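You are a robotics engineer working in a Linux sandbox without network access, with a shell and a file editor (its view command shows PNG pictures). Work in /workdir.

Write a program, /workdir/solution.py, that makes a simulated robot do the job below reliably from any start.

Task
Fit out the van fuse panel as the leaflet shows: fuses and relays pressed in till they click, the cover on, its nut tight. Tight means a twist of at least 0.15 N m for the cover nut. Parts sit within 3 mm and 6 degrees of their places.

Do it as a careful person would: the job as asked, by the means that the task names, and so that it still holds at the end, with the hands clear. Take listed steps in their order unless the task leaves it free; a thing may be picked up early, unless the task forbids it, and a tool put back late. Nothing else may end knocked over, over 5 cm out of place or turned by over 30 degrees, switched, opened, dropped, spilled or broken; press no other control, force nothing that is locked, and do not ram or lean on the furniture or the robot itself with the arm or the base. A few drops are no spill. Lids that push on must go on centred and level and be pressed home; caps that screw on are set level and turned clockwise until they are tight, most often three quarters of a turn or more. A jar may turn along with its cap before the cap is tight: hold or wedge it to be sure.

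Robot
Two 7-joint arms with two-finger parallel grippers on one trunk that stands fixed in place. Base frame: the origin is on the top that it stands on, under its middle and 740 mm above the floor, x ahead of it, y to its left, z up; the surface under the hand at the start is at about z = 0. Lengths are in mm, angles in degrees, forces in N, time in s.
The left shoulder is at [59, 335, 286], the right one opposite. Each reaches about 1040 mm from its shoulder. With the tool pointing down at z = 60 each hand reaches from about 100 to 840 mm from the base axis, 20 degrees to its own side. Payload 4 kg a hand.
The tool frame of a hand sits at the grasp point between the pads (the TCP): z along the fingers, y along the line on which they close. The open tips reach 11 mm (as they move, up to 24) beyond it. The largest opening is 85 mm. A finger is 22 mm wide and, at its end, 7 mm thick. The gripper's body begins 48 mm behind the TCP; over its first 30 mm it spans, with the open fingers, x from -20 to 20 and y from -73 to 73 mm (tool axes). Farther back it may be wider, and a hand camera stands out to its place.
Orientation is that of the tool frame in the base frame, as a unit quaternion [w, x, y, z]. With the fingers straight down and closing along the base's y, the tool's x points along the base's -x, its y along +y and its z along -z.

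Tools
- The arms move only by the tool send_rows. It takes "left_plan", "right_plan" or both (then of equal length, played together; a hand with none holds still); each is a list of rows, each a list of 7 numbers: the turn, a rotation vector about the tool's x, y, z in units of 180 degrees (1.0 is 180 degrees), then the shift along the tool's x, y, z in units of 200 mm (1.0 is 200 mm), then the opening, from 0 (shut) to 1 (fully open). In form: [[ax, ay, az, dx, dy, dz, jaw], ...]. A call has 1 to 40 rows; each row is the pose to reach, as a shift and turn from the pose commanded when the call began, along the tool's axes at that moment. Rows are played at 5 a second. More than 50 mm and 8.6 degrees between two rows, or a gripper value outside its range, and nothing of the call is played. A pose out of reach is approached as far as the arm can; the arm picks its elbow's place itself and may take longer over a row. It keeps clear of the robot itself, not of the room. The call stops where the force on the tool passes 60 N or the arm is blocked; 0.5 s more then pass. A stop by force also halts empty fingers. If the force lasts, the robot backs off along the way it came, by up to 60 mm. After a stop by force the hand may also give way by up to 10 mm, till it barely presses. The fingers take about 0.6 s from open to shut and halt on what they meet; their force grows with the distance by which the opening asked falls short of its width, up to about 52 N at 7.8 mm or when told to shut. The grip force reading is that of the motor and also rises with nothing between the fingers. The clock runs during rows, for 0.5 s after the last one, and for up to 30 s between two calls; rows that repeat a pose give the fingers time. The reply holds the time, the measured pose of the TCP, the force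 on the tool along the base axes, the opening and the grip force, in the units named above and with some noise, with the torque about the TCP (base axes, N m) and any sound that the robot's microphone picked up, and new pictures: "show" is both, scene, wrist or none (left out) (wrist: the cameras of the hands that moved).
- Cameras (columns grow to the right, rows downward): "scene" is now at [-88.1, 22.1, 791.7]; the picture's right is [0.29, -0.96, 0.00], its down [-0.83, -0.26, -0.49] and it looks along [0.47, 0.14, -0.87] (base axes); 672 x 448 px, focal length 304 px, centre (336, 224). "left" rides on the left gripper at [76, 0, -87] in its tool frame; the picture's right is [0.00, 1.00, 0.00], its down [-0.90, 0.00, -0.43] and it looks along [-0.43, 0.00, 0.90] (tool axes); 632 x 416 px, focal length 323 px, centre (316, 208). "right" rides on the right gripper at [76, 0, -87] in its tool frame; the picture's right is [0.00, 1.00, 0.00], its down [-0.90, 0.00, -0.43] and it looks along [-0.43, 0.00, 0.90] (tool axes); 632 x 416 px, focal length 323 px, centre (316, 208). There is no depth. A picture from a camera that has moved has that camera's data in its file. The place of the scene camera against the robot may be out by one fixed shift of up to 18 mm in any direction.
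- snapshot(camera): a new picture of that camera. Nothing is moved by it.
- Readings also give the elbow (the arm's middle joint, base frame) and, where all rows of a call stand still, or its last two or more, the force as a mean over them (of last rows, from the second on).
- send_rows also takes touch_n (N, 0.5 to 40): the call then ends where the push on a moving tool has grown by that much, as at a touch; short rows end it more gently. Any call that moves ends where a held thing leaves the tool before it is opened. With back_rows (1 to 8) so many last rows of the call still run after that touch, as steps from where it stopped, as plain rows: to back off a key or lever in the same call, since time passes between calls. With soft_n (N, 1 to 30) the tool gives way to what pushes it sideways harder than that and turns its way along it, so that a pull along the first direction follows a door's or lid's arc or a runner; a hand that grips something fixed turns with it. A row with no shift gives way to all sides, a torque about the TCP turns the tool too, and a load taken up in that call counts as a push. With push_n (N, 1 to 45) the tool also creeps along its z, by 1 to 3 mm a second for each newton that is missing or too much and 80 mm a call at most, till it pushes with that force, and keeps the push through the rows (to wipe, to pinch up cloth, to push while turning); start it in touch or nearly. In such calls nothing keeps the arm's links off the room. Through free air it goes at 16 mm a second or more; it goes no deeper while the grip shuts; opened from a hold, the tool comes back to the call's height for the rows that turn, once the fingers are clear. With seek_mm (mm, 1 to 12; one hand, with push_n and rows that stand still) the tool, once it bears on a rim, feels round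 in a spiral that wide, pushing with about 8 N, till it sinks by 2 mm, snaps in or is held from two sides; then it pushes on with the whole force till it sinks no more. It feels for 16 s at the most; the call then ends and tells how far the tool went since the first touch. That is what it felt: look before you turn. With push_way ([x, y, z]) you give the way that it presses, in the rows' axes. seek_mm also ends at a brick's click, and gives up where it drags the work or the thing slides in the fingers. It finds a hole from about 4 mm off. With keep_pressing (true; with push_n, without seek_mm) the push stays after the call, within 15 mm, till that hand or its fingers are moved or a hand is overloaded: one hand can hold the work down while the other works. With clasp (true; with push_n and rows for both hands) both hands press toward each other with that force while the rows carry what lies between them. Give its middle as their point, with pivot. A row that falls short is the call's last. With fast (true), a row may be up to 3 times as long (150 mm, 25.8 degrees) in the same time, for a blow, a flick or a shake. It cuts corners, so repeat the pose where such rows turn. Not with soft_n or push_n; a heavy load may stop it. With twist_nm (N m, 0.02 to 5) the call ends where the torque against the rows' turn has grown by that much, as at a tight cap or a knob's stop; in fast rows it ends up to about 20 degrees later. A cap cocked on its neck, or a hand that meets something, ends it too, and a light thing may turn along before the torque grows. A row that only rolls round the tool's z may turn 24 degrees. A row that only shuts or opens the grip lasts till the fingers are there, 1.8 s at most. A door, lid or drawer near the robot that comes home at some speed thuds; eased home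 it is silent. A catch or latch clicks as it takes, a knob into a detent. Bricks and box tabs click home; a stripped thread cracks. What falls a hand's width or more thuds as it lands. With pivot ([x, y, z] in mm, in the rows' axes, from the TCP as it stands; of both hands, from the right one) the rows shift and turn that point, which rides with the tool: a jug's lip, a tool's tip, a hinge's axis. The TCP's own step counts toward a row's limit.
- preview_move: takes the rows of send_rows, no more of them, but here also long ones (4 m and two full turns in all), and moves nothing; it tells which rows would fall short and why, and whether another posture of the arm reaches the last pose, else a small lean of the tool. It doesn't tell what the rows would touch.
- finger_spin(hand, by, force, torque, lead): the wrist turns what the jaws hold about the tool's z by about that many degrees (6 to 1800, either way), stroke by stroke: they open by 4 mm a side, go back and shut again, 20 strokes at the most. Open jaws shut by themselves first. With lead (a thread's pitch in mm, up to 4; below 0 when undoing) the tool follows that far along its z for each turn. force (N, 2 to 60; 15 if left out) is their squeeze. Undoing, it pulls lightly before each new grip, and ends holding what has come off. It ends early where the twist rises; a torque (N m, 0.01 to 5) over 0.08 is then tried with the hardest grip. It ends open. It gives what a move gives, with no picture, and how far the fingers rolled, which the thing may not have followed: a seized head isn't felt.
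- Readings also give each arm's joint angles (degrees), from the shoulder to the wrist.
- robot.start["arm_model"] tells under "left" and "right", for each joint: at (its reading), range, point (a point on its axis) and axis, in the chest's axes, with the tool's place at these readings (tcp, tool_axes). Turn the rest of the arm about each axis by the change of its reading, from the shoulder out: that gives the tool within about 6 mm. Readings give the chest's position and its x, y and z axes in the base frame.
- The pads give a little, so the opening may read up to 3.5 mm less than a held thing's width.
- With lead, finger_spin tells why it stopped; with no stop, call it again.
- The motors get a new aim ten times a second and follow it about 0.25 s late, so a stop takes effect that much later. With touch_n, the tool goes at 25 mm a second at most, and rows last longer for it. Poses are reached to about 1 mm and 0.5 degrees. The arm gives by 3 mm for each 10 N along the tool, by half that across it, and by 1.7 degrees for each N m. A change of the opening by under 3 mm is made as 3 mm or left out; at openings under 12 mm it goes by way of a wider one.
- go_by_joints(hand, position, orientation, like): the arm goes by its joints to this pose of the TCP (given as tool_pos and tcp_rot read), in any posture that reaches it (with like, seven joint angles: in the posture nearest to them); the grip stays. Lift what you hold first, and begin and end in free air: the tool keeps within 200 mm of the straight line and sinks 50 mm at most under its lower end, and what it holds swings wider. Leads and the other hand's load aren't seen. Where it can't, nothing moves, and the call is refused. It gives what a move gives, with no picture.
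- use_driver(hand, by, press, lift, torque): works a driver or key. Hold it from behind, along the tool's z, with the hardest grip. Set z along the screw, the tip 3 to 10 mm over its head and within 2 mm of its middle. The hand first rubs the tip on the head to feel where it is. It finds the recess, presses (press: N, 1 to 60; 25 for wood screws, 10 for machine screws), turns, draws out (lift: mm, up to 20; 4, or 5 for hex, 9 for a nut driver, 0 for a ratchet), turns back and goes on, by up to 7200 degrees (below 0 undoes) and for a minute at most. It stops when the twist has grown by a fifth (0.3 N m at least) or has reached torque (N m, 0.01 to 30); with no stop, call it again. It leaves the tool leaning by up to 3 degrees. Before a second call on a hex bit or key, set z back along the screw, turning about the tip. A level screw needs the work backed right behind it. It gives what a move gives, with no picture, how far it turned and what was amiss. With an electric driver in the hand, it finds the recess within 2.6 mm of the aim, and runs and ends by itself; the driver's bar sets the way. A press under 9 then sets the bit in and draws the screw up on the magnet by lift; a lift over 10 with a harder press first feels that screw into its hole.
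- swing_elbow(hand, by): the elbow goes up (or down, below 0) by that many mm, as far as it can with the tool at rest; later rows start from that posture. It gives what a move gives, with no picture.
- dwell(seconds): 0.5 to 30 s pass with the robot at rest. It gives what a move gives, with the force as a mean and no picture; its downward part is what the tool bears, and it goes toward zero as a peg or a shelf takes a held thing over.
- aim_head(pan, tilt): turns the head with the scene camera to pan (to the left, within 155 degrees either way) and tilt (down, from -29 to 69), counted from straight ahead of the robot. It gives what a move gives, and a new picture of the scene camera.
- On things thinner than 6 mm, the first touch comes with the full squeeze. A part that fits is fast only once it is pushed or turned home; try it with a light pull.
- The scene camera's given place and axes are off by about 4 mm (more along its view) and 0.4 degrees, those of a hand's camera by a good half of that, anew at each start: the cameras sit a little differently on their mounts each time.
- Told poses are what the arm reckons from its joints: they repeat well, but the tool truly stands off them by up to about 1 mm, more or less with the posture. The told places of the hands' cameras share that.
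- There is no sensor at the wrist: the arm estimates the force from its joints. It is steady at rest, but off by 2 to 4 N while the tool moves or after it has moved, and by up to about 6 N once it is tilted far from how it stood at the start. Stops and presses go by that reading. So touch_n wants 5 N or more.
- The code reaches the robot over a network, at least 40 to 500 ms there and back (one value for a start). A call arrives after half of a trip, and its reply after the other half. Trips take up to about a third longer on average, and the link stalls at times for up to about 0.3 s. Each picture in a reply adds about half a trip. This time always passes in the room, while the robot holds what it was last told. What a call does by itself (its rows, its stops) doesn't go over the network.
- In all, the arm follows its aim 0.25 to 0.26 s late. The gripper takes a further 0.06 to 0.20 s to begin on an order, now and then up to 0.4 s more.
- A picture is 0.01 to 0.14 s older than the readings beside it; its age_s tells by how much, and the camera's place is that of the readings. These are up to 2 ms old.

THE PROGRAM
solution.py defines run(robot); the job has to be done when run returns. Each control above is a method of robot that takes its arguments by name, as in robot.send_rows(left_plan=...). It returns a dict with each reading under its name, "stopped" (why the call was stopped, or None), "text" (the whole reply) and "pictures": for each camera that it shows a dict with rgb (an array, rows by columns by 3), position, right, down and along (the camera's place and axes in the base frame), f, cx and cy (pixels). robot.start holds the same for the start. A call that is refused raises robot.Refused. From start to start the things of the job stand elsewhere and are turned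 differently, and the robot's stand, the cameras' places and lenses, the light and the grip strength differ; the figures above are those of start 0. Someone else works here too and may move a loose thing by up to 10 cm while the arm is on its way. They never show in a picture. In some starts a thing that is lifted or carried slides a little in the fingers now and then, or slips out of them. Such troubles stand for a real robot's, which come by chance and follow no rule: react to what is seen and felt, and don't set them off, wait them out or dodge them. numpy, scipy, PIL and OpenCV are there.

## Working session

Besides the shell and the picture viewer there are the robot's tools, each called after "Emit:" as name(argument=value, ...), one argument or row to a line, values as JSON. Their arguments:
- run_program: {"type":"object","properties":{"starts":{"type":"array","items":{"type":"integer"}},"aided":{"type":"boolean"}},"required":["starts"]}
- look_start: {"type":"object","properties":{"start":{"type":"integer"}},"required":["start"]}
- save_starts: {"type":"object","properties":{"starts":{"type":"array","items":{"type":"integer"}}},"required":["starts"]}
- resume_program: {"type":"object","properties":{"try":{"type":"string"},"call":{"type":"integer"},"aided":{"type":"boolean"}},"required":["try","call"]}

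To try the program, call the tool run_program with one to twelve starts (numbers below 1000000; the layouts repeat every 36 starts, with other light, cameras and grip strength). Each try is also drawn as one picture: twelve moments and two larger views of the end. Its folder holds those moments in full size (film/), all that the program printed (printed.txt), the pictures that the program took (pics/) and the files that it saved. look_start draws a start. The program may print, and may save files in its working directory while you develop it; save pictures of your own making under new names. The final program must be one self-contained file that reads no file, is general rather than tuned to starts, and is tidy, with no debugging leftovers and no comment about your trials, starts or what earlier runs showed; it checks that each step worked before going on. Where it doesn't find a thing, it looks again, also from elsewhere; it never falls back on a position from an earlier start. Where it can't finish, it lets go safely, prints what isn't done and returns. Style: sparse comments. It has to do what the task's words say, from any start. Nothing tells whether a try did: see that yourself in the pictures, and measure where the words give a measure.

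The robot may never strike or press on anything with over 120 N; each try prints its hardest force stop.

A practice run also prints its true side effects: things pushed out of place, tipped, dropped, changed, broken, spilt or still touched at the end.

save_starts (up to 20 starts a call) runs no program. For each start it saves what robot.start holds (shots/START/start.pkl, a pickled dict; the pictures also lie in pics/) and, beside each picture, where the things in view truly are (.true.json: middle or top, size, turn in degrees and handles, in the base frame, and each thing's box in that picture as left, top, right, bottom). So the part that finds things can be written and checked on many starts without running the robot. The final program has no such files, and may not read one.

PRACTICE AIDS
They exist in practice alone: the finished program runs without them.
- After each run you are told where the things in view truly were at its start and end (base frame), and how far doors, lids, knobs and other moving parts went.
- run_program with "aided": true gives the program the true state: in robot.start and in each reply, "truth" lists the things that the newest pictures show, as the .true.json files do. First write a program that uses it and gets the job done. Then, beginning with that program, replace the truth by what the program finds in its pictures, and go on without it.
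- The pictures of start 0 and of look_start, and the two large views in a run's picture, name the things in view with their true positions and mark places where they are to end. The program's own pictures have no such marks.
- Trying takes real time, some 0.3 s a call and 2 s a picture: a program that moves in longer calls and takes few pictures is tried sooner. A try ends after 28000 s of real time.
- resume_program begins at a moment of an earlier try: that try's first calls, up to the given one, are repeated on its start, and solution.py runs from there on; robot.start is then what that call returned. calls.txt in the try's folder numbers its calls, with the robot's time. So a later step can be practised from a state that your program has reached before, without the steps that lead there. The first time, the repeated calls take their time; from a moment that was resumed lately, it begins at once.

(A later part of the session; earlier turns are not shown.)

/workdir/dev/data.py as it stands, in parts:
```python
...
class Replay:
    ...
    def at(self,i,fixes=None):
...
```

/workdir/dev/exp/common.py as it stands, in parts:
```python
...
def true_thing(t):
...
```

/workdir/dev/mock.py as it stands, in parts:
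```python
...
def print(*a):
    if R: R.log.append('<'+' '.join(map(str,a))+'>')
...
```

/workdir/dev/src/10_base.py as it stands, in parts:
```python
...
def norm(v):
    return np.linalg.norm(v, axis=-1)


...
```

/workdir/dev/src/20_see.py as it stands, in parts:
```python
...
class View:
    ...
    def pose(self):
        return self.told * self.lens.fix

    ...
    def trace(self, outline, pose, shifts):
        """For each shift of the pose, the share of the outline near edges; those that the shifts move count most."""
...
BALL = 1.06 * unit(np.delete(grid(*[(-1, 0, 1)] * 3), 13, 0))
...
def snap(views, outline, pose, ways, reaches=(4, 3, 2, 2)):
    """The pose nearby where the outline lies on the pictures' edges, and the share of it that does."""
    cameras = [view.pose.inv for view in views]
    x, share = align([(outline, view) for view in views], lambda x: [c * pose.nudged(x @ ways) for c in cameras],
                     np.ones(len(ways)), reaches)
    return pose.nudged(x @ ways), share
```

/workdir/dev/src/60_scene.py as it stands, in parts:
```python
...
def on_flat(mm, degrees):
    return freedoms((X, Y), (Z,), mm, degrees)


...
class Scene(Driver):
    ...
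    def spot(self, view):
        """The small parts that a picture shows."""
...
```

```bash
cd /workdir/dev; cat data.py dl.py c13.py c14.py c18.py
```

```text
from dl import *
exec(open('/workdir/dev/exp/common.py').read())
def load(s):
    st=pickle.load(open(f'/workdir/shots/{s}/start.pkl','rb'))
    T={c:json.load(open(f'/workdir/shots/{s}/pics/000_{c}.true.json'))['things'] for c in ('scene','left','right')}
    allt={}
    for c in T:
        for t in T[c]: allt[(t['name'],tuple(t['centre']))]=t
    return st,T,list(allt.values())
def panel_guess(things):
    h=[t for t in things if t['name']=='fuse holder']; r=[t for t in things if t['name']=='relay holder']
    return h,r
class Rob:
    class Refused(Exception): pass
def setup(s,cls=None):
    S,T,A=load(s); r=Rob(); r.start=S; D=(cls or Scene)(r)
    V=[D.view(S['pictures'][c],a) for c,a in zip(('scene','left','right'),[None]+D.arms)]
    return D,V,[true_thing(t) for t in A]
def yawerr(a,b,sym): return (yaw_of(a)-yaw_of(b)+sym/2)%sym-sym/2
def boxes(im,v,things,col,s=1):
    for t in things:
        bs=t.model.boxes
        if t.model is LEAFLET: segs=[(np.array((x,y,0.)),np.array((x,38,265.))) for x in(-210,210) for y in(-96,96)]+[(np.array((-210,y,z)),np.array((210,y,z))) for y,z in((96,0.),(-96,0.),(38,265.))]
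        else: segs=[e[:2] for b in (bs if t.model in(FUSE,RELAY) else [t.model.body]) for e in b.edges()]
        for a,b in segs:
            P=t.pose(np.array([a,b]))
            if v.pose.inv(P)[:,2].min()<20: continue
            uv=((v.project(P)+.5)*s-.5)*16
            cv2.line(im,*[tuple(int(c) for c in np.clip(u,-99999,99999)) for u in uv],col,1,cv2.LINE_AA,4)
    return im
def pic(v,s=1): return cv2.resize(np.clip(v.colour[:,:,::-1]*110,0,255).astype('u1'),None,fx=s,fy=s,interpolation=cv2.INTER_CUBIC)
MODELS={**{k:v[0] for k,v in SMALL.items()},**{k:v[0] for k,v in LARGE.items()}}
class Replay:
    def __init__(self,run,cls=None):
        d=glob.glob(f'/workdir/runs/{run}*')[0]; self.s=int(d.split('start')[-1]); self.rec=pickle.load(open(d+'/records.pkl','rb'))
        r=Rob(); r.start=load(self.s%36)[0]; self.D=(cls or Fitter)(r)
    def at(self,i,fixes=None):
        r=self.rec[i]; D=self.D; D.things=[]
        for t in r['things']:
            x=Thing(t['name'],MODELS[t['name']],Pose(*t['pose']),t['sharp'],t['fit']); x.fitted=t['fitted']; D.things.append(x)
        for l,f in zip([D.head]+[a.lens for a in D.arms],fixes or r['fixes']): l.fix=Pose(*f)
        for a,s in zip(D.arms,r['arms']):
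            a.q,a.pose,a.width=s['q'],Pose(*s['pose']),s['width']; a.aim=a.pose; a.held=None if s['held'] is None else D.things[s['held']]; a.grip=s['grip'] and Pose(*s['grip'])
        if r['table'] is not None and D.table is None:
            D.table=r['table']; D.cells=CELLS[D.inset(CELLS)>0]; D.seen=np.zeros(len(D.cells))
        D.slot=r['slot']; pic=dict(r['pic']); pic['rgb']=cv2.imdecode(pic['rgb'],1)
        v=D.view(pic,r['arm'] and D.arms[HANDS.index(r['arm'])]); v.truth=r['truth']; v.n=r['n']; v.raw=Pose(pic['position'],v.told.R); return v
import glob,json,pickle,sys,os
sys.path.insert(0,'/workdir/dev')
from mont import montage
from rect import loadcam,rect
for _f in sorted(glob.glob('/workdir/dev/src/*.py')): exec(compile(open(_f).read(),_f,'exec'))
np.set_printoptions(precision=2,suppress=True,linewidth=200)
def draw(view,items,s=2,gain=1.5,crop=None,col=(0,0,255)):
    im=cv2.resize(np.clip(view.rgb[:,:,::-1]*gain,0,255).astype('u1'),None,fx=s,fy=s,interpolation=cv2.INTER_CUBIC)
    al=[]
    for shape,pose in items:
        seen,_=shape.visible(pose.inv(view.pose.p)); P=pose(shape.points[seen]);
        uv=(view.project(P)+.5)*s-.5; al.append(uv)
        for u,v in uv:
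            if 0<=u<im.shape[1]-1 and 0<=v<im.shape[0]-1: im[int(round(v)),int(round(u))]=col; im[int(round(v))+0,int(round(u))+(s>2)]=col
    if crop:
        c=np.vstack(al).mean(0).astype(int) if len(np.vstack(al)) else (0,0)
        im=cv2.getRectSubPix(im,(crop,crop),(float(c[0]),float(c[1])))
    return im
from data import *
import time
def gauge(view,thing,prior,km=0.008,ka=0.004):
    outline=thing.model.outline; across,closing,along=view.tool.R.T
    view.mask(fingers=False)
    sight=unit(prior.p-view.pose.p); lateral=np.cross(closing,sight)
    ways=np.vstack([freedoms((lateral,),(closing,),1.5,2),freedoms((closing,sight),(across,along),0.4,0.4)])
    shifts=grid(np.arange(-9,9.1,0.4),np.arange(-6,6.1,1.5))@(lateral,sight)
    starts=[]
    for a in np.arange(-36,37,2):
        pose=prior.nudged(np.r_[0,0,0,np.radians(a)*closing])
        sc=view.trace(outline,pose,shifts)-km*norm(shifts)-ka*abs(a)
        starts.append((sc.max(),pose.shifted(shifts[sc.argmax()])))
    sc,pose=max(starts,key=lambda s:s[0])
    pose,share=snap([view],outline,pose,ways,(2,2))
    return sc,pose,view.trace(outline,prior,shifts[norm(shifts)<0.9]).max()
R=Replay(sys.argv[1]); rng=np.random.default_rng(0)
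for i,r in enumerate(R.rec):
    if r['arm'] and r['stack'][1] in('hand_over','insert'):
        v=R.at(i); a=v.arm; t=a.held
        if t.model is COVER: continue
        t0=time.time(); nom=t.pose; out=[]
        for k in range(6):
            st=np.zeros(6) if k==0 else rng.normal(size=3)@freedoms(v.tool.R.T[[0,2]],v.tool.R.T[[1]],3,10)
            m,p,m0=gauge(v,t,nom.nudged(st))
            d=(p.p-nom.p)@v.tool.R; out.append(f"({d[0]:4.1f} {d[2]:4.1f} {np.degrees(Pose(R=p.R@nom.R.T).rotvec@v.tool.R[:,1]):5.1f} {m:.2f}/{m0:.2f})")
        print(f'{i:3d}',t.name[:3],r['stack'][1][:3],f'w{a.width:2.0f}',*out,f'{(time.time()-t0)/6:.1f}s')
from data import *
R=Replay(sys.argv[1])
ims=[];lab=[]
for i in eval('np.r_['+sys.argv[2]+']'):
    if i>=len(R.rec): break
    v=R.at(i); im=np.clip(v.rgb[:,:,::-1]*1.3,0,255).astype('u1').copy()
    if len(sys.argv)>4: boxes(im,v,R.D.things,(255,0,255))
    ims.append(im); lab.append(f"{i} n{v.n} {R.rec[i]['stack'][1]}")
cv2.imwrite('/workdir/view/a.png',montage(ims,int(sys.argv[3]),lab))
from data import *
import time
R=Replay(sys.argv[1]); fx=R.rec[-1]['fixes']
for i,r in enumerate(R.rec):
    if i<3 or 68<i<86 or (r['arm'] and r['stack'][1] in('move','hand_over','insert')): continue
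    v=R.at(i,fx); D=R.D
    if D.table is None: continue
    T=[true_thing(t) for t in v.truth if t['name']=='fuse cover']
    t0=time.time()
    v.mask([t.screen(6) for t in D.things if t.name in LARGE and t.name!='cover' or not D.loose(t)])
    f=find_large([v],'cover',D.cells); out=''
    if T:
        P=T[0].pose(COVER.coat.points[COVER.coat.own & (COVER.coat.normals[:,2]>0)]); s=v.sees(P); 
        out+=f'true: seen {s.mean():.2f} scale {v.scale(T[0].pose.p):.2f} bare {(sample(v.paint("bare"),v.project(P))[s]>0).mean() if s.any() else 0:.2f} '
    if f:
        pose,share=snap([v],COVER.outline,f.pose,on_flat(2,0.7))
        sh=np.outer(np.arange(-60,60,0.7),pose.R[:,0]); sc=v.trace(COVER.outline,pose,sh)
        p2,share2=snap([v],COVER.outline,pose.shifted(sh[sc.argmax()]),on_flat(1,0.5))
        out+=f'| found fit {f.fit:.2f} sharp {f.sharp:.2f} share {share:.2f} trace {sc.max():.2f} share {share2:.2f} '
        if T: out+=f'{T[0].pose.inv(f.pose.p)[:2].round()} {T[0].pose.inv(p2.p)[:2].round(1)} yaw {yawerr(p2.R[:,0],T[0].pose.R[:,0],180):.1f}'
        else: out+=f'FALSE {f.pose.p.round()}'
    print(i,r['stack'][1],out,f'{time.time()-t0:.1f}s')
```

```bash
cd /workdir/runs; ls | tail -5; grep -v "look_at\|park" 019*/printed.txt | cut -c1-230 | sed -n 1,140p
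```

```text
015_start3
016_start3
017_start3
018_start3
019_start3
[18 44s] survey cpu 13.099631048 panel [194.83 -50.1   -0.08] -90.32965594254038
[18 44s]    fix [  2.73 -10.41   5.54] [-0.05 -0.09  0.11]
[18 44s]    fix [-0.88 -0.22  6.14] [-0.13 -0.1   0.57]
[18 44s]    fix [-1.36 -2.2   0.09] [ 0.15 -0.1   0.17]
[18 44s]        panel [194.83 -50.1   -0.08] up [-0. -0.  1.] sharp 0.39 fit 0.85 no truth
[18 44s]        leaflet [584.54 -97.86   0.  ] up [0. 0. 1.] sharp 0.44 fit 0.83 d [ 3.54 -5.86  0.  ] yaw 2.2
[18 44s]        fuse holder [161.5  322.16   0.  ] up [0. 0. 1.] sharp 0.61 fit 0.64 d [ 1.5  22.16  0.  ] yaw -0.4
[18 44s]        relay holder [ 158.27 -334.2     0.  ] up [0. 0. 1.] sharp 0.70 fit 0.61 d [ -1.73 -24.2    0.  ] yaw -0.4
[18 44s]        cover [ 106.87 -491.36    0.  ] up [0. 0. 1.] sharp 0.16 fit 0.53 d [-229.13 -277.36    0.  ] yaw 34.1
[18 44s]        relay [ 224.26 -320.96   14.  ] up [1. 0. 0.] sharp 0.72 fit 0.57 d [-2.1 -1.2  0. ] yaw 84.4
[18 44s]        red fuse [329.98  20.62   4.45] up [1. 0. 0.] sharp 0.93 fit 0.80 d [ 0.9  -0.83  0.  ] yaw 0.0
[18 44s]        yellow fuse [ 62.83 -60.4    4.45] up [1. 0. 0.] sharp 1.15 fit 0.37 d [0.17 0.93 0.  ] yaw -0.6
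[18 44s]        blue fuse [397.31  27.79   4.45] up [1. 0. 0.] sharp 0.72 fit 0.62 d [ 0.9  -0.78  0.  ] yaw -2.6
[18 44s]        green fuse [300.11 184.02   4.45] up [1. 0. 0.] sharp 0.77 fit 0.59 d [ 0.81 -0.76  0.  ] yaw -3.9
[18 44s]        orange fuse [413.66 172.27   4.45] up [1. 0. 0.] sharp 0.57 fit 0.82 d [ 2.17 -1.24  0.  ] yaw 2.1
[18 44s]        nut [226.94 181.31   7.  ] up [0. 0. 1.] sharp 0.42 fit 0.51 d [-0.06 -0.69  0.  ] yaw 84.3
[18 44s] === FIT yellow fuse -72
[22 66s] grasp yellow fuse left cost 51 tilt 30 open 48 sharp 1.15 fit 0.37 up [1. 0. 0.] [ 62.83 -60.4    4.45] d [0.17 0.93 0.  ] yaw -0.6
[26 75s]    width 33.7
[26 75s] hand_over left
[28 81s] gauge left moved [0. 0. 0.] [0. 0. 0.] w 33.7 | vs truth d [ -3.58  -9.22 145.84] yaw -82.1
[31 85s] taker look d [ -3.76  -9.03 145.52] yaw -81.1
[38 95s] after d [ -2.59  -8.18 145.33] yaw -80.9
[38 95s]    width 28.7
[38 95s] insert right
[44 107s] gauge right moved [0. 0. 0.] [0. 0. 0.] w 28.7 | vs truth d [-0.3   0.57  1.02] yaw 0.5
[44 107s] panel_in [-0.37 -0.36 -0.  ] -0.05
[46 111s]    . send_rows right {'touch_n': 7} p [194.9  22.   75.6] F [1.3 1.  1.6] w 28.7 | stopped in row 9 (right hand): the force on the tool changed by as much as was asked; the commanded pose now lies on the row's line, as f
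[47 114s]    . send_rows right {'push_n': 40} p [195.3  22.7  65.6] F [-0.7 -6.3 39.1] w 28.7 | heard: snap
[50 120s]    done
[50 120s] === FIT green fuse -48
[52 123s] grasp green fuse right cost 31 tilt 0 open 48 sharp 1.61 fit 0.82 up [1. 0. 0.] [298.99 185.53   4.45] d [-0.31  0.76  0.  ] yaw 0.1
[56 132s]    width 33.7
[56 132s] hand_over right
[58 136s] gauge right moved [0. 0. 0.] [0. 0. 0.] w 33.7 | vs truth d [ -1.55  -0.25 145.45] yaw 0.0
[60 140s] taker look d [ -1.45  -0.15 145.45] yaw 0.0
[67 150s] after d [ -0.19  -1.01 145.27] yaw 0.1
[67 150s]    width 28.7
[67 150s] insert left
[71 160s] gauge left moved [0. 0. 0.] [0. 0. 0.] w 28.7 | vs truth d [-0.7  -0.53  0.62] yaw -0.2
[71 160s] panel_in [0.09 0.27 0.  ] 0.05
[73 166s]    . send_rows left {'touch_n': 7} p [195.4  -2.4  71.5] F [ 0.4  0.1 -0.4] w 28.7 | stopped in row 11 (left hand): the force on the tool changed by as much as was asked; the commanded pose now lies on the row's line, as
[74 168s]    . send_rows left {'push_n': 40} p [195.   -3.7  60.6] F [-3.6  7.8 35.5] w 28.7 | heard: snap
[77 174s]    done
[77 174s] === FIT yellow fuse -24
[115 265s] grasp yellow fuse left cost 75 tilt 45 open 43 sharp 1.61 fit 0.77 up [1. 0. 0.] [ 83.76 426.28   4.45] d [ 0.63 -0.64  0.  ] yaw 0.3
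[119 274s]    width 28.7
[119 274s] hand_over left
go_by_joints was refused: it found no way there; nothing moved; trying again
[120 279s] hand_over left
go_by_joints was refused: it found no way there; nothing moved; trying again
[122 287s] hand_over left
go_by_joints was refused: it found no way there; nothing moved; trying again
[122 287s] PUT_DOWN left
[133 315s] grasp yellow fuse left cost 30 tilt 0 open 43 sharp 1.65 fit 0.76 up [1. 0. 0.] [339.86 -80.16   4.45] d [ 0.04 -0.66  0.  ] yaw -0.1
[137 325s]    width 28.7
[137 325s] hand_over left
[139 328s] gauge left moved [0. 0. 0.] [0. 0. 0.] w 28.7 | vs truth d [ -0.09   1.38 145.79] yaw -0.1
[142 333s] taker look d [ -0.29   1.38 145.59] yaw -0.1
[149 343s] after d [  0.1    1.21 145.71] yaw -0.0
[149 343s]    width 8.8
[149 343s] insert right
[156 353s] gauge right moved [0. 0. 0.] [0. 0. 0.] w 8.8 | vs truth d [ 0.4  -0.15  0.57] yaw -0.5
[156 353s] panel_in [-0.02  0.32  0.  ] -0.0
[158 358s]    . send_rows right {'touch_n': 7} p [195.7 -25.5  73.6] F [ 1.   1.3 -3.2] w 8.8 | stopped in row 10 (right hand): the force on the tool changed by as much as was asked; the commanded pose now lies on the row's line, 
[159 360s]    . send_rows right {'push_n': 40} p [195.6 -25.7  66.6] F [ 1.1 -5.6 40.4] w 8.8 | heard: snap
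[162 367s]    done
[162 367s] === FIT orange fuse 24
[164 369s] grasp orange fuse left cost 30 tilt 0 open 48 sharp 1.66 fit 0.83 up [1. 0. 0.] [412.13 172.7    4.45] d [ 0.64 -0.81  0.  ] yaw 0.2
[168 379s]    width 33.7
[168 379s] hand_over left
[170 382s] gauge left moved [0. 0. 0.] [0. 0. 0.] w 33.7 | vs truth d [  0.07   0.66 145.82] yaw 0.1
[174 388s] taker look d [  0.07   0.66 145.62] yaw 0.1
[181 398s] after d [ -0.01   0.64 145.57] yaw 0.0
[181 398s]    width 28.7
[181 398s] insert right
[185 405s] gauge right moved [0. 0. 0.] [0. 0. 0.] w 28.7 | vs truth d [ 0.16 -0.06  0.92] yaw -0.2
[185 405s] panel_in [-0.56  0.09 -0.  ] -0.02
[187 410s]    . send_rows right {'touch_n': 7} p [195.  -73.8  71.7] F [0.9 0.5 1. ] w 28.7 | stopped in row 11 (right hand): the force on the tool changed by as much as was asked; the commanded pose now lies on the row's line, as
[188 413s]    . send_rows right {'push_n': 40} p [194.8 -73.3  63.8] F [ 0.6 -5.8 36.9] w 28.7 | heard: snap
[191 419s]    done
[191 419s] === FIT red fuse 48
[194 425s] grasp red fuse right cost 31 tilt 0 open 48 sharp 1.61 fit 0.81 up [1. 0. 0.] [328.58  21.69   4.45] d [-0.5   0.25  0.  ] yaw -0.2
[198 434s]    width 33.7
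[198 434s] hand_over right
[200 438s] gauge right moved [0. 0. 0.] [0. 0. 0.] w 33.7 | vs truth d [ -1.21  -1.16 145.22] yaw -0.2
[202 440s] taker look d [ -1.11  -0.06 145.12] yaw -0.2
[209 450s] after d [ -1.12  -1.25 145.09] yaw -0.3
[209 450s]    width 28.7
[209 450s] insert left
[214 461s] gauge left moved [0. 0. 0.] [0. 0. 0.] w 28.7 | vs truth d [-0.47 -0.4  -0.28] yaw -0.4
[214 461s] panel_in [ 0.3  -0.89 -0.  ] 0.04
[216 467s]    . send_rows left {'touch_n': 7} p [194.1 -98.6  71.4] F [0.  0.5 0. ] w 28.7 | stopped in row 11 (left hand): the force on the tool changed by as much as was asked; the commanded pose now lies on the row's line, as f
[217 469s]    . send_rows left {'push_n': 40} p [ 194.2 -100.4   59.5] F [-1.7  7.4 36.6] w 28.7 | heard: snap
[220 475s]    done
[220 475s] === FIT blue fuse 72
[222 478s] grasp blue fuse left cost 31 tilt 0 open 48 sharp 1.65 fit 0.85 up [1. 0. 0.] [395.53  27.8    4.45] d [-0.88 -0.77  0.  ] yaw -0.6
[226 487s]    width 33.7
[226 487s] hand_over left
[228 490s] gauge left moved [0. 0. 0.] [0. 0. 0.] w 33.7 | vs truth d [ -1.59  -0.46 145.79] yaw -0.0
[230 493s] taker look d [ -1.19  -0.21 145.56] yaw 0.1
[237 502s] after d [ -0.6    0.24 145.61] yaw -0.0
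[237 502s]    width 28.7
[237 502s] insert right
[241 512s] gauge right moved [0. 0. 0.] [0. 0. 0.] w 28.7 | vs truth d [-0.36  0.76  0.02] yaw -0.4
[241 512s] panel_in [-0.44  0.49  0.  ] -0.02
[243 517s]    . send_rows right {'touch_n': 7} p [ 194.6 -121.9   71.5] F [0.9 0.7 1.5] w 28.7 | stopped in row 10 (right hand): the force on the tool changed by as much as was asked; the commanded pose now lies on the row's line,
[244 520s]    . send_rows right {'push_n': 40} p [ 194.9 -121.1   64.3] F [ 0.6 -3.6 39.3] w 28.7 | heard: snap
[247 526s]    done
[247 526s] === FIT relay -112
[252 541s] grasp relay left cost 35 tilt 0 open 50 sharp 1.65 fit 0.79 up [1. 0. 0.] [ 225.97 -320.5    14.  ] d [-0.39 -0.73  0.  ] yaw -0.5
[256 550s]    width 35.5
[256 550s] hand_over left
[258 555s] gauge left moved [0. 0. 0.] [0. 0. 0.] w 35.5 | vs truth d [ -1.42  -0.62 135.72] yaw 0.2
[261 562s] taker look d [ -1.42  -0.72 135.62] yaw 0.2
[268 572s] after d [ -0.45   0.23 135.73] yaw 0.3
[268 572s]    width 28.1
[268 572s] insert right
[274 584s] gauge right moved [0. 0. 0.] [0. 0. 0.] w 28.1 | vs truth d [0.34 0.13 0.34] yaw -0.3
[274 584s] panel_in [-0.57 -0.78 -0.  ] -0.03
[276 589s]    . send_rows right {'touch_n': 7} p [195.   62.4  76.3] F [0.7 1.8 1.4] w 28.1 | stopped in row 9 (right hand): the force on the tool changed by as much as was asked; the commanded pose now lies on the row's line, as 
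[277 606s]    . send_rows right {'seek_mm': 4.0, 'push_n': 44} p [195.2  62.8  72.2] F [-13.5  -6.1   8.3] w 28.1 | the right tool went since the first touch: [-0.1, 0.5, -3.9]
[278 609s]    . send_rows right {'push_n': 44} p [196.3  63.9  70.5] F [-12.1 -13.7  44.2] w 28.4 | 
[279 611s]    . send_rows right {'push_n': 44} p [196.4  63.8  70.4] F [-12.1 -13.7  44. ] w 28.4 | 
the relay didn't go home; trying again
[280 614s] insert right
[282 617s] gauge right moved [0. 0. 0.] [0. 0. 0.] w 28.4 | vs truth d [ 0.96  1.06 -0.06] yaw -0.5
[282 617s] panel_in [-0.01 -0.52 -0.  ] 0.02
[284 622s]    . send_rows right {'touch_n': 7} p [194.7  63.2  75.8] F [1.7 2.8 1.7] w 28.4 | stopped in row 9 (right hand): the force on the tool changed by as much as was asked; the commanded pose now lies on the row's line, as 
[285 625s]    . send_rows right {'push_n': 44} p [194.5  63.   68. ] F [-3.6 -8.  43.3] w 28.1 | heard: snap
[288 631s]    done
[288 631s] === FIT relay 112
[290 634s] grasp relay right cost 62 tilt 0 open 42 sharp 0.16 fit 0.81 up [1. 0. 0.] [168.25 188.72  14.  ] d [-26.75 125.72 -29.5 ] yaw -90.0
the relay wasn't where the fingers went; trying again
[297 652s] grasp relay right cost 63 tilt 0 open 50 sharp 0.16 fit 0.81 up [1. 0. 0.] [168.25 188.72  14.  ] d [-26.75 125.72 -29.5 ] yaw -90.0
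the relay wasn't where the fingers went; trying again
[304 669s] grasp relay right cost 63 tilt 0 open 42 sharp 0.16 fit 0.81 up [1. 0. 0.] [168.25 188.72  14.  ] d [-26.75 125.72 -29.5 ] yaw -90.0
the relay wasn't where the fingers went; trying again
[311 688s] grasp relay right cost 65 tilt 0 open 50 sharp 0.16 fit 0.81 up [1. 0. 0.] [168.25 188.72  14.  ] d [-26.75 125.72 -29.5 ] yaw -90.0
the relay wasn't where the fingers went; trying again
```

```bash
cd /workdir/runs; grep -v "look_at\|park\|wasn't where\|sharp 0.16" 019*/printed.txt | cut -c1-330 | sed -n 133,200p; sed -n 500,545p 019*/calls.txt | cut -c1-160
```

```text
[433 1007s]    width 36.0
[433 1007s] hand_over right
[436 1018s] gauge right moved [0. 0. 0.] [0. 0. 0.] w 36.0 | vs truth d [ 0.71  2.91 -0.87] yaw -0.0
[438 1020s] taker look d [ 1.14  2.82 -0.78] yaw -0.1
[445 1030s] after d [-0.16  2.99  0.09] yaw 0.1
[445 1030s]    width 28.1
[445 1030s] insert left
[449 1036s] gauge left moved [0. 0. 0.] [0. 0. 0.] w 28.1 | vs truth d [-0.3  -0.17  0.94] yaw 0.8
[449 1036s] panel_in [ 0.28 -0.29 -0.  ] 0.01
[451 1041s]    . send_rows left {'touch_n': 7} p [ 194.2 -162.2   76. ] F [-0.2  1.  -0.6] w 28.1 | stopped in row 9 (left hand): the force on the tool changed by as much as was asked; the commanded pose now lies on the row's line, as far along as the tool got
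[452 1058s]    . send_rows left {'seek_mm': 4.0, 'push_n': 44} p [ 193.1 -161.8   72.3] F [1.7 2.5 8.2] w 28.1 | the left tool went since the first touch: [-0.9, 0.2, -3.7]
[453 1060s]    . send_rows left {'push_n': 44} p [ 193.2 -162.1   67.9] F [ 1.8 12.9 43.5] w 28.1 | heard: snap
[456 1067s]    done
[456 1067s] === FIT cover 0
[460 1073s] grasp cover left cost 2 tilt 0 open 70 sharp 0.55 fit 0.87 up [0. 0. 1.] [ 340.91 -241.88    0.  ] d [  8.91 -26.88   0.  ] yaw 0.1
[464 1082s]    width 56.4
[464 1082s] insert left
[466 1085s] gauge left moved [0. 0. 0.] [0. 0. 0.] w 56.4 | vs truth d [ -0.26 -28.1   -0.5 ] yaw -0.2
[466 1085s] panel_in [0. 0. 0.] 0.0
[468 1090s]    . send_rows left {'touch_n': 7} p [194.9 -50.   83.4] F [-0.9  1.6  0.9] w 56.4 | stopped in row 6 (left hand): the force on the tool changed by as much as was asked; the commanded pose now lies on the row's line, as far along as the tool got
[469 1102s]    . send_rows left {'seek_mm': 4.0, 'push_n': 7} p [200.7 -57.5  82. ] F [-2.1  1.1  3.9] w 56.4 | the left tool went since the first touch: [6.0, -7.4, -1.3]
the cover didn't go home; trying again
[470 1106s] insert left
[473 1116s] gauge left moved [0. 0. 0.] [0. 0. 0.] w 56.4 | vs truth d [-0.31 28.45  1.4 ] yaw 0.5
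[473 1116s] panel_in [0. 0. 0.] 0.0
[475 1121s]    . send_rows left {'touch_n': 7} p [195.  -50.   82.2] F [-0.7  1.1 -0.9] w 56.4 | stopped in row 7 (left hand): the force on the tool changed by as much as was asked; the commanded pose now lies on the row's line, as far along as the tool got
[476 1138s]    . send_rows left {'seek_mm': 5.5, 'push_n': 7} p [191.1 -47.1  79.2] F [-1.4 -1.7  6. ] w 56.4 | the left tool went since the first touch: [-3.8, 3.5, -2.2]
the cover didn't go home; trying again
[477 1142s] insert left
[482 1147s] gauge left moved [0. 0. 0.] [0. 0. 0.] w 56.4 | vs truth d [-0.15 29.21  0.3 ] yaw 0.7
[482 1147s] panel_in [0. 0. 0.] 0.0
[484 1152s]    . send_rows left {'touch_n': 7} p [195.  -51.1  78.7] F [ 0.1  1.  -1.5] w 56.4 | stopped in row 9 (left hand): the force on the tool changed by as much as was asked; the commanded pose now lies on the row's line, as far along as the tool got
[485 1169s]    . send_rows left {'seek_mm': 7.0, 'push_n': 7} p [193.8 -49.4  75.7] F [ 5.2 -1.4  5.2] w 56.4 | the left tool went since the first touch: [-1.4, 1.2, -2.9]
[486 1172s]    . send_rows left {'push_n': 7} p [193.2 -48.6  75.6] F [4.  0.2 5.9] w 56.8 | 
[487 1176s]    . send_rows left {'push_n': 7} p [193.3 -48.1  75.6] F [3.1 0.  5. ] w 56.8 | 
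the cover didn't go home; trying again
[488 1179s] PUT_DOWN left
[497 1193s] grasp cover left cost 2 tilt 0 open 70 sharp 0.76 fit 0.84 up [0. 0. 1.] [332.42 -69.3    0.  ] d [ 0.42 -0.3   0.  ] yaw -0.3
[501 1202s]    width 56.4
[501 1202s] insert left
[504 1206s] gauge left moved [0. 0. 0.] [0. 0. 0.] w 56.4 | vs truth d [-0.69 -0.05  0.4 ] yaw -0.5
[504 1206s] panel_in [0. 0. 0.] 0.0
[509 1218s]    done
[509 1218s] === FIT nut 0
[512 1224s] grasp nut right cost 1 tilt 0 open 38 sharp 1.62 fit 0.73 up [0. 0. 1.] [226.33 183.17   7.  ] d [-0.67  1.17  0.  ] yaw -71.5
[516 1234s]    width 24.8
[516 1234s] insert right
[521 1247s] gauge right moved [0. 0. 0.] [0. 0. 0.] w 24.8 | vs truth d [0.07 0.62 0.  ] yaw -60.6
[521 1247s] panel_in [-0.52  0.25  0.  ] -0.09
[526 1258s]    done
[526 1258s] tighten
[528 1259s] panel_in [-0.42  0.5   0.  ] -0.02
[531 1313s]    . finger_spin right {} p [194.9 -50.   94.9] F [ 1.9  0.8 -0.1] w 37.6 | fingers rolled: 720.0 | strokes: 5
[532 1371s]    . finger_spin right {} p [194.8 -49.8  93.4] F [ 1.1  1.3 -0.5] w 37.2 | fingers rolled: 720.0 | strokes: 5
[533 1438s]    . finger_spin right {} p [194.8 -49.5  91.7] F [2.  0.9 0.1] w 37.2 | fingers rolled: 684.0 | strokes: 6 | stopped: the twist at the wrist rose to the torque asked for
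The panel is fitted out.
500 1200.0 s send_rows
501 1202.5 s send_rows
502 1204.8 s go_by_joints
503 1205.8 s go_by_joints
504 1205.9 s snapshot
505 1208.5 s send_rows
506 1212.2 s send_rows
507 1213.2 s send_rows
508 1214.9 s send_rows
509 1217.7 s send_rows
510 1221.4 s go_by_joints
511 1224.5 s go_by_joints
512 1224.7 s snapshot
513 1227.3 s send_rows
514 1229.9 s send_rows
515 1231.5 s send_rows
516 1234.0 s send_rows
517 1237.9 s go_by_joints
518 1241.2 s go_by_joints
519 1244.3 s go_by_joints
520 1246.8 s go_by_joints
521 1247.0 s snapshot
522 1249.4 s send_rows
523 1252.2 s send_rows
524 1253.2 s send_rows
525 1254.9 s send_rows
526 1257.5 s send_rows
527 1259.3 s go_by_joints
528 1259.5 s snapshot
529 1261.4 s send_rows
530 1263.7 s send_rows
531 1313.0 s finger_spin
532 1371.4 s finger_spin
533 1437.6 s finger_spin
534 1439.0 s send_rows
535 1441.1 s send_rows
536 1442.0 s go_by_joints
537 1446.6 s go_by_joints
```

```bash
cd /workdir/dev; cat > c19.py <<'E'
from data import *
import time
R=Replay(sys.argv[1]); fx=R.rec[-1]['fixes']
for i,r in enumerate(R.rec):
    if i<6 or 68<i<86 or (r['arm'] and r['stack'][1] in('move','hand_over','insert')): continue
    v=R.at(i,fx); D=R.D
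    if D.table is None: continue
    t0=time.time(); F=D.spot(v); out=[]
    T=[true_thing(t) for t in v.truth if t['name']!='brown fuse']
    for f in F:
        x=[t for t in T if t.name==f.name and norm(t.pose.p-f.pose.p)<12]
        sh=snap([v],f.model.outline,f.pose,on_flat(1,2),(2,))[1]
        out.append(f"{'' if x else 'FALSE '}{f.name[:3]} s{f.sharp:.2f} f{f.fit:.2f} e{sh:.2f} t{v.trace(f.model.outline,f.pose,0.5*BALL).mean():.2f}")
    print(i,r['stack'][1][:5],f'{time.time()-t0:.1f}s',' | '.join(out))
E
export OMP_NUM_THREADS=1 OPENBLAS_NUM_THREADS=1; python3 c19.py 019 2>&1 | cut -c1-250
```

```text
6 look_ 0.3s rel s0.41 f0.56 e0.55 t0.53 | red s0.84 f0.70 e0.97 t0.80 | blu s0.74 f0.70 e0.96 t0.76
7 look_ 0.2s yel s1.01 f0.59 e0.95 t0.76
8 look_ 0.4s red s1.04 f0.76 e0.99 t0.77 | blu s0.92 f0.57 e0.94 t0.78 | gre s0.77 f0.59 e0.92 t0.74 | yel s1.23 f0.69 e0.97 t0.74 | nut s0.70 f0.37 e0.28 t0.36
9 look_ 0.3s rel s0.69 f0.55 e0.90 t0.68 | red s0.82 f0.66 e0.98 t0.80 | blu s0.72 f0.62 e0.97 t0.77
10 look_ 0.2s yel s0.99 f0.60 e0.91 t0.74
11 look_ 0.4s rel s0.72 f0.57 e0.62 t0.56 | rel s0.37 f0.41 e0.42 t0.44 | red s0.95 f0.80 e0.86 t0.68 | yel s1.15 f0.36 e0.95 t0.76
12 pick 0.2s ora s0.32 f0.80 e0.99 t0.73
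18 pick 0.4s FALSE rel s0.16 f0.93 e0.42 t0.26 | ora s1.35 f0.77 e0.87 t0.75 | gre s1.61 f0.82 e0.88 t0.72 | nut s1.55 f0.68 e0.75 t0.68
24 look_ 0.3s FALSE rel s0.17 f0.71 e0.69 t0.59 | nut s0.63 f0.38 e0.57 t0.62
25 look_ 0.4s FALSE rel s0.09 f0.66 e0.21 t0.24 | ora s0.70 f0.86 e1.00 t0.79 | nut s0.86 f0.60 e0.61 t0.67
26 look_ 0.5s FALSE rel s0.17 f0.91 e0.35 t0.32 | rel s0.93 f0.71 e0.85 t0.76 | rel s0.20 f0.61 e0.85 t0.72
27 look_ 0.6s FALSE rel s0.17 f0.81 e0.45 t0.42 | red s0.93 f0.82 e0.98 t0.77 | ora s0.89 f0.87 e0.98 t0.74 | blu s0.88 f0.90 e1.00 t0.77 | nut s1.02 f0.85 e0.91 t0.80
28 look_ 0.4s FALSE rel s0.11 f0.61 e0.28 t0.26 | ora s0.10 f0.79 e0.68 t0.58
29 look_ 0.3s FALSE rel s0.08 f0.57 e0.27 t0.25
30 look_ 0.1s 
31 look_ 0.3s FALSE rel s0.19 f0.66 e0.20 t0.22 | rel s0.27 f0.62 e0.92 t0.76
32 look_ 0.2s yel s1.00 f0.73 e0.95 t0.79
33 pick 0.3s yel s1.61 f0.77 e0.86 t0.74
34 put_d 0.1s 
35 pick 0.4s red s1.63 f0.86 e0.83 t0.73 | blu s1.42 f0.80 e0.92 t0.75 | yel s1.64 f0.80 e0.94 t0.70
36 pick 0.2s blu s1.21 f0.67 e0.97 t0.78 | yel s1.65 f0.76 e0.92 t0.72
42 pick 0.2s ora s1.66 f0.83 e0.84 t0.73
48 pick 0.3s red s1.61 f0.81 e0.83 t0.71 | blu s1.71 f0.87 e0.73 t0.68 | nut s0.82 f0.64 e0.48 t0.46
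54 pick 0.2s blu s1.65 f0.85 e0.87 t0.72
60 pick 0.4s rel s1.65 f0.79 e0.95 t0.74 | FALSE rel s0.13 f0.51 e0.33 t0.27 | FALSE yel s0.33 f0.33 e0.38 t0.27
67 pick 0.3s nut s1.43 f0.68 e0.80 t0.67
68 pick 0.3s FALSE rel s0.10 f0.69 e0.62 t0.44 | nut s1.33 f0.57 e0.65 t0.63
86 pick 0.2s rel s1.57 f0.62 e0.99 t0.73
87 pick 0.3s rel s1.14 f0.69 e0.73 t0.68
93 pick 0.0s 
97 put_d 0.0s 
98 pick 0.0s 
100 pick 0.2s nut s1.62 f0.73 e0.85 t0.70
102 tight 0.0s 
```

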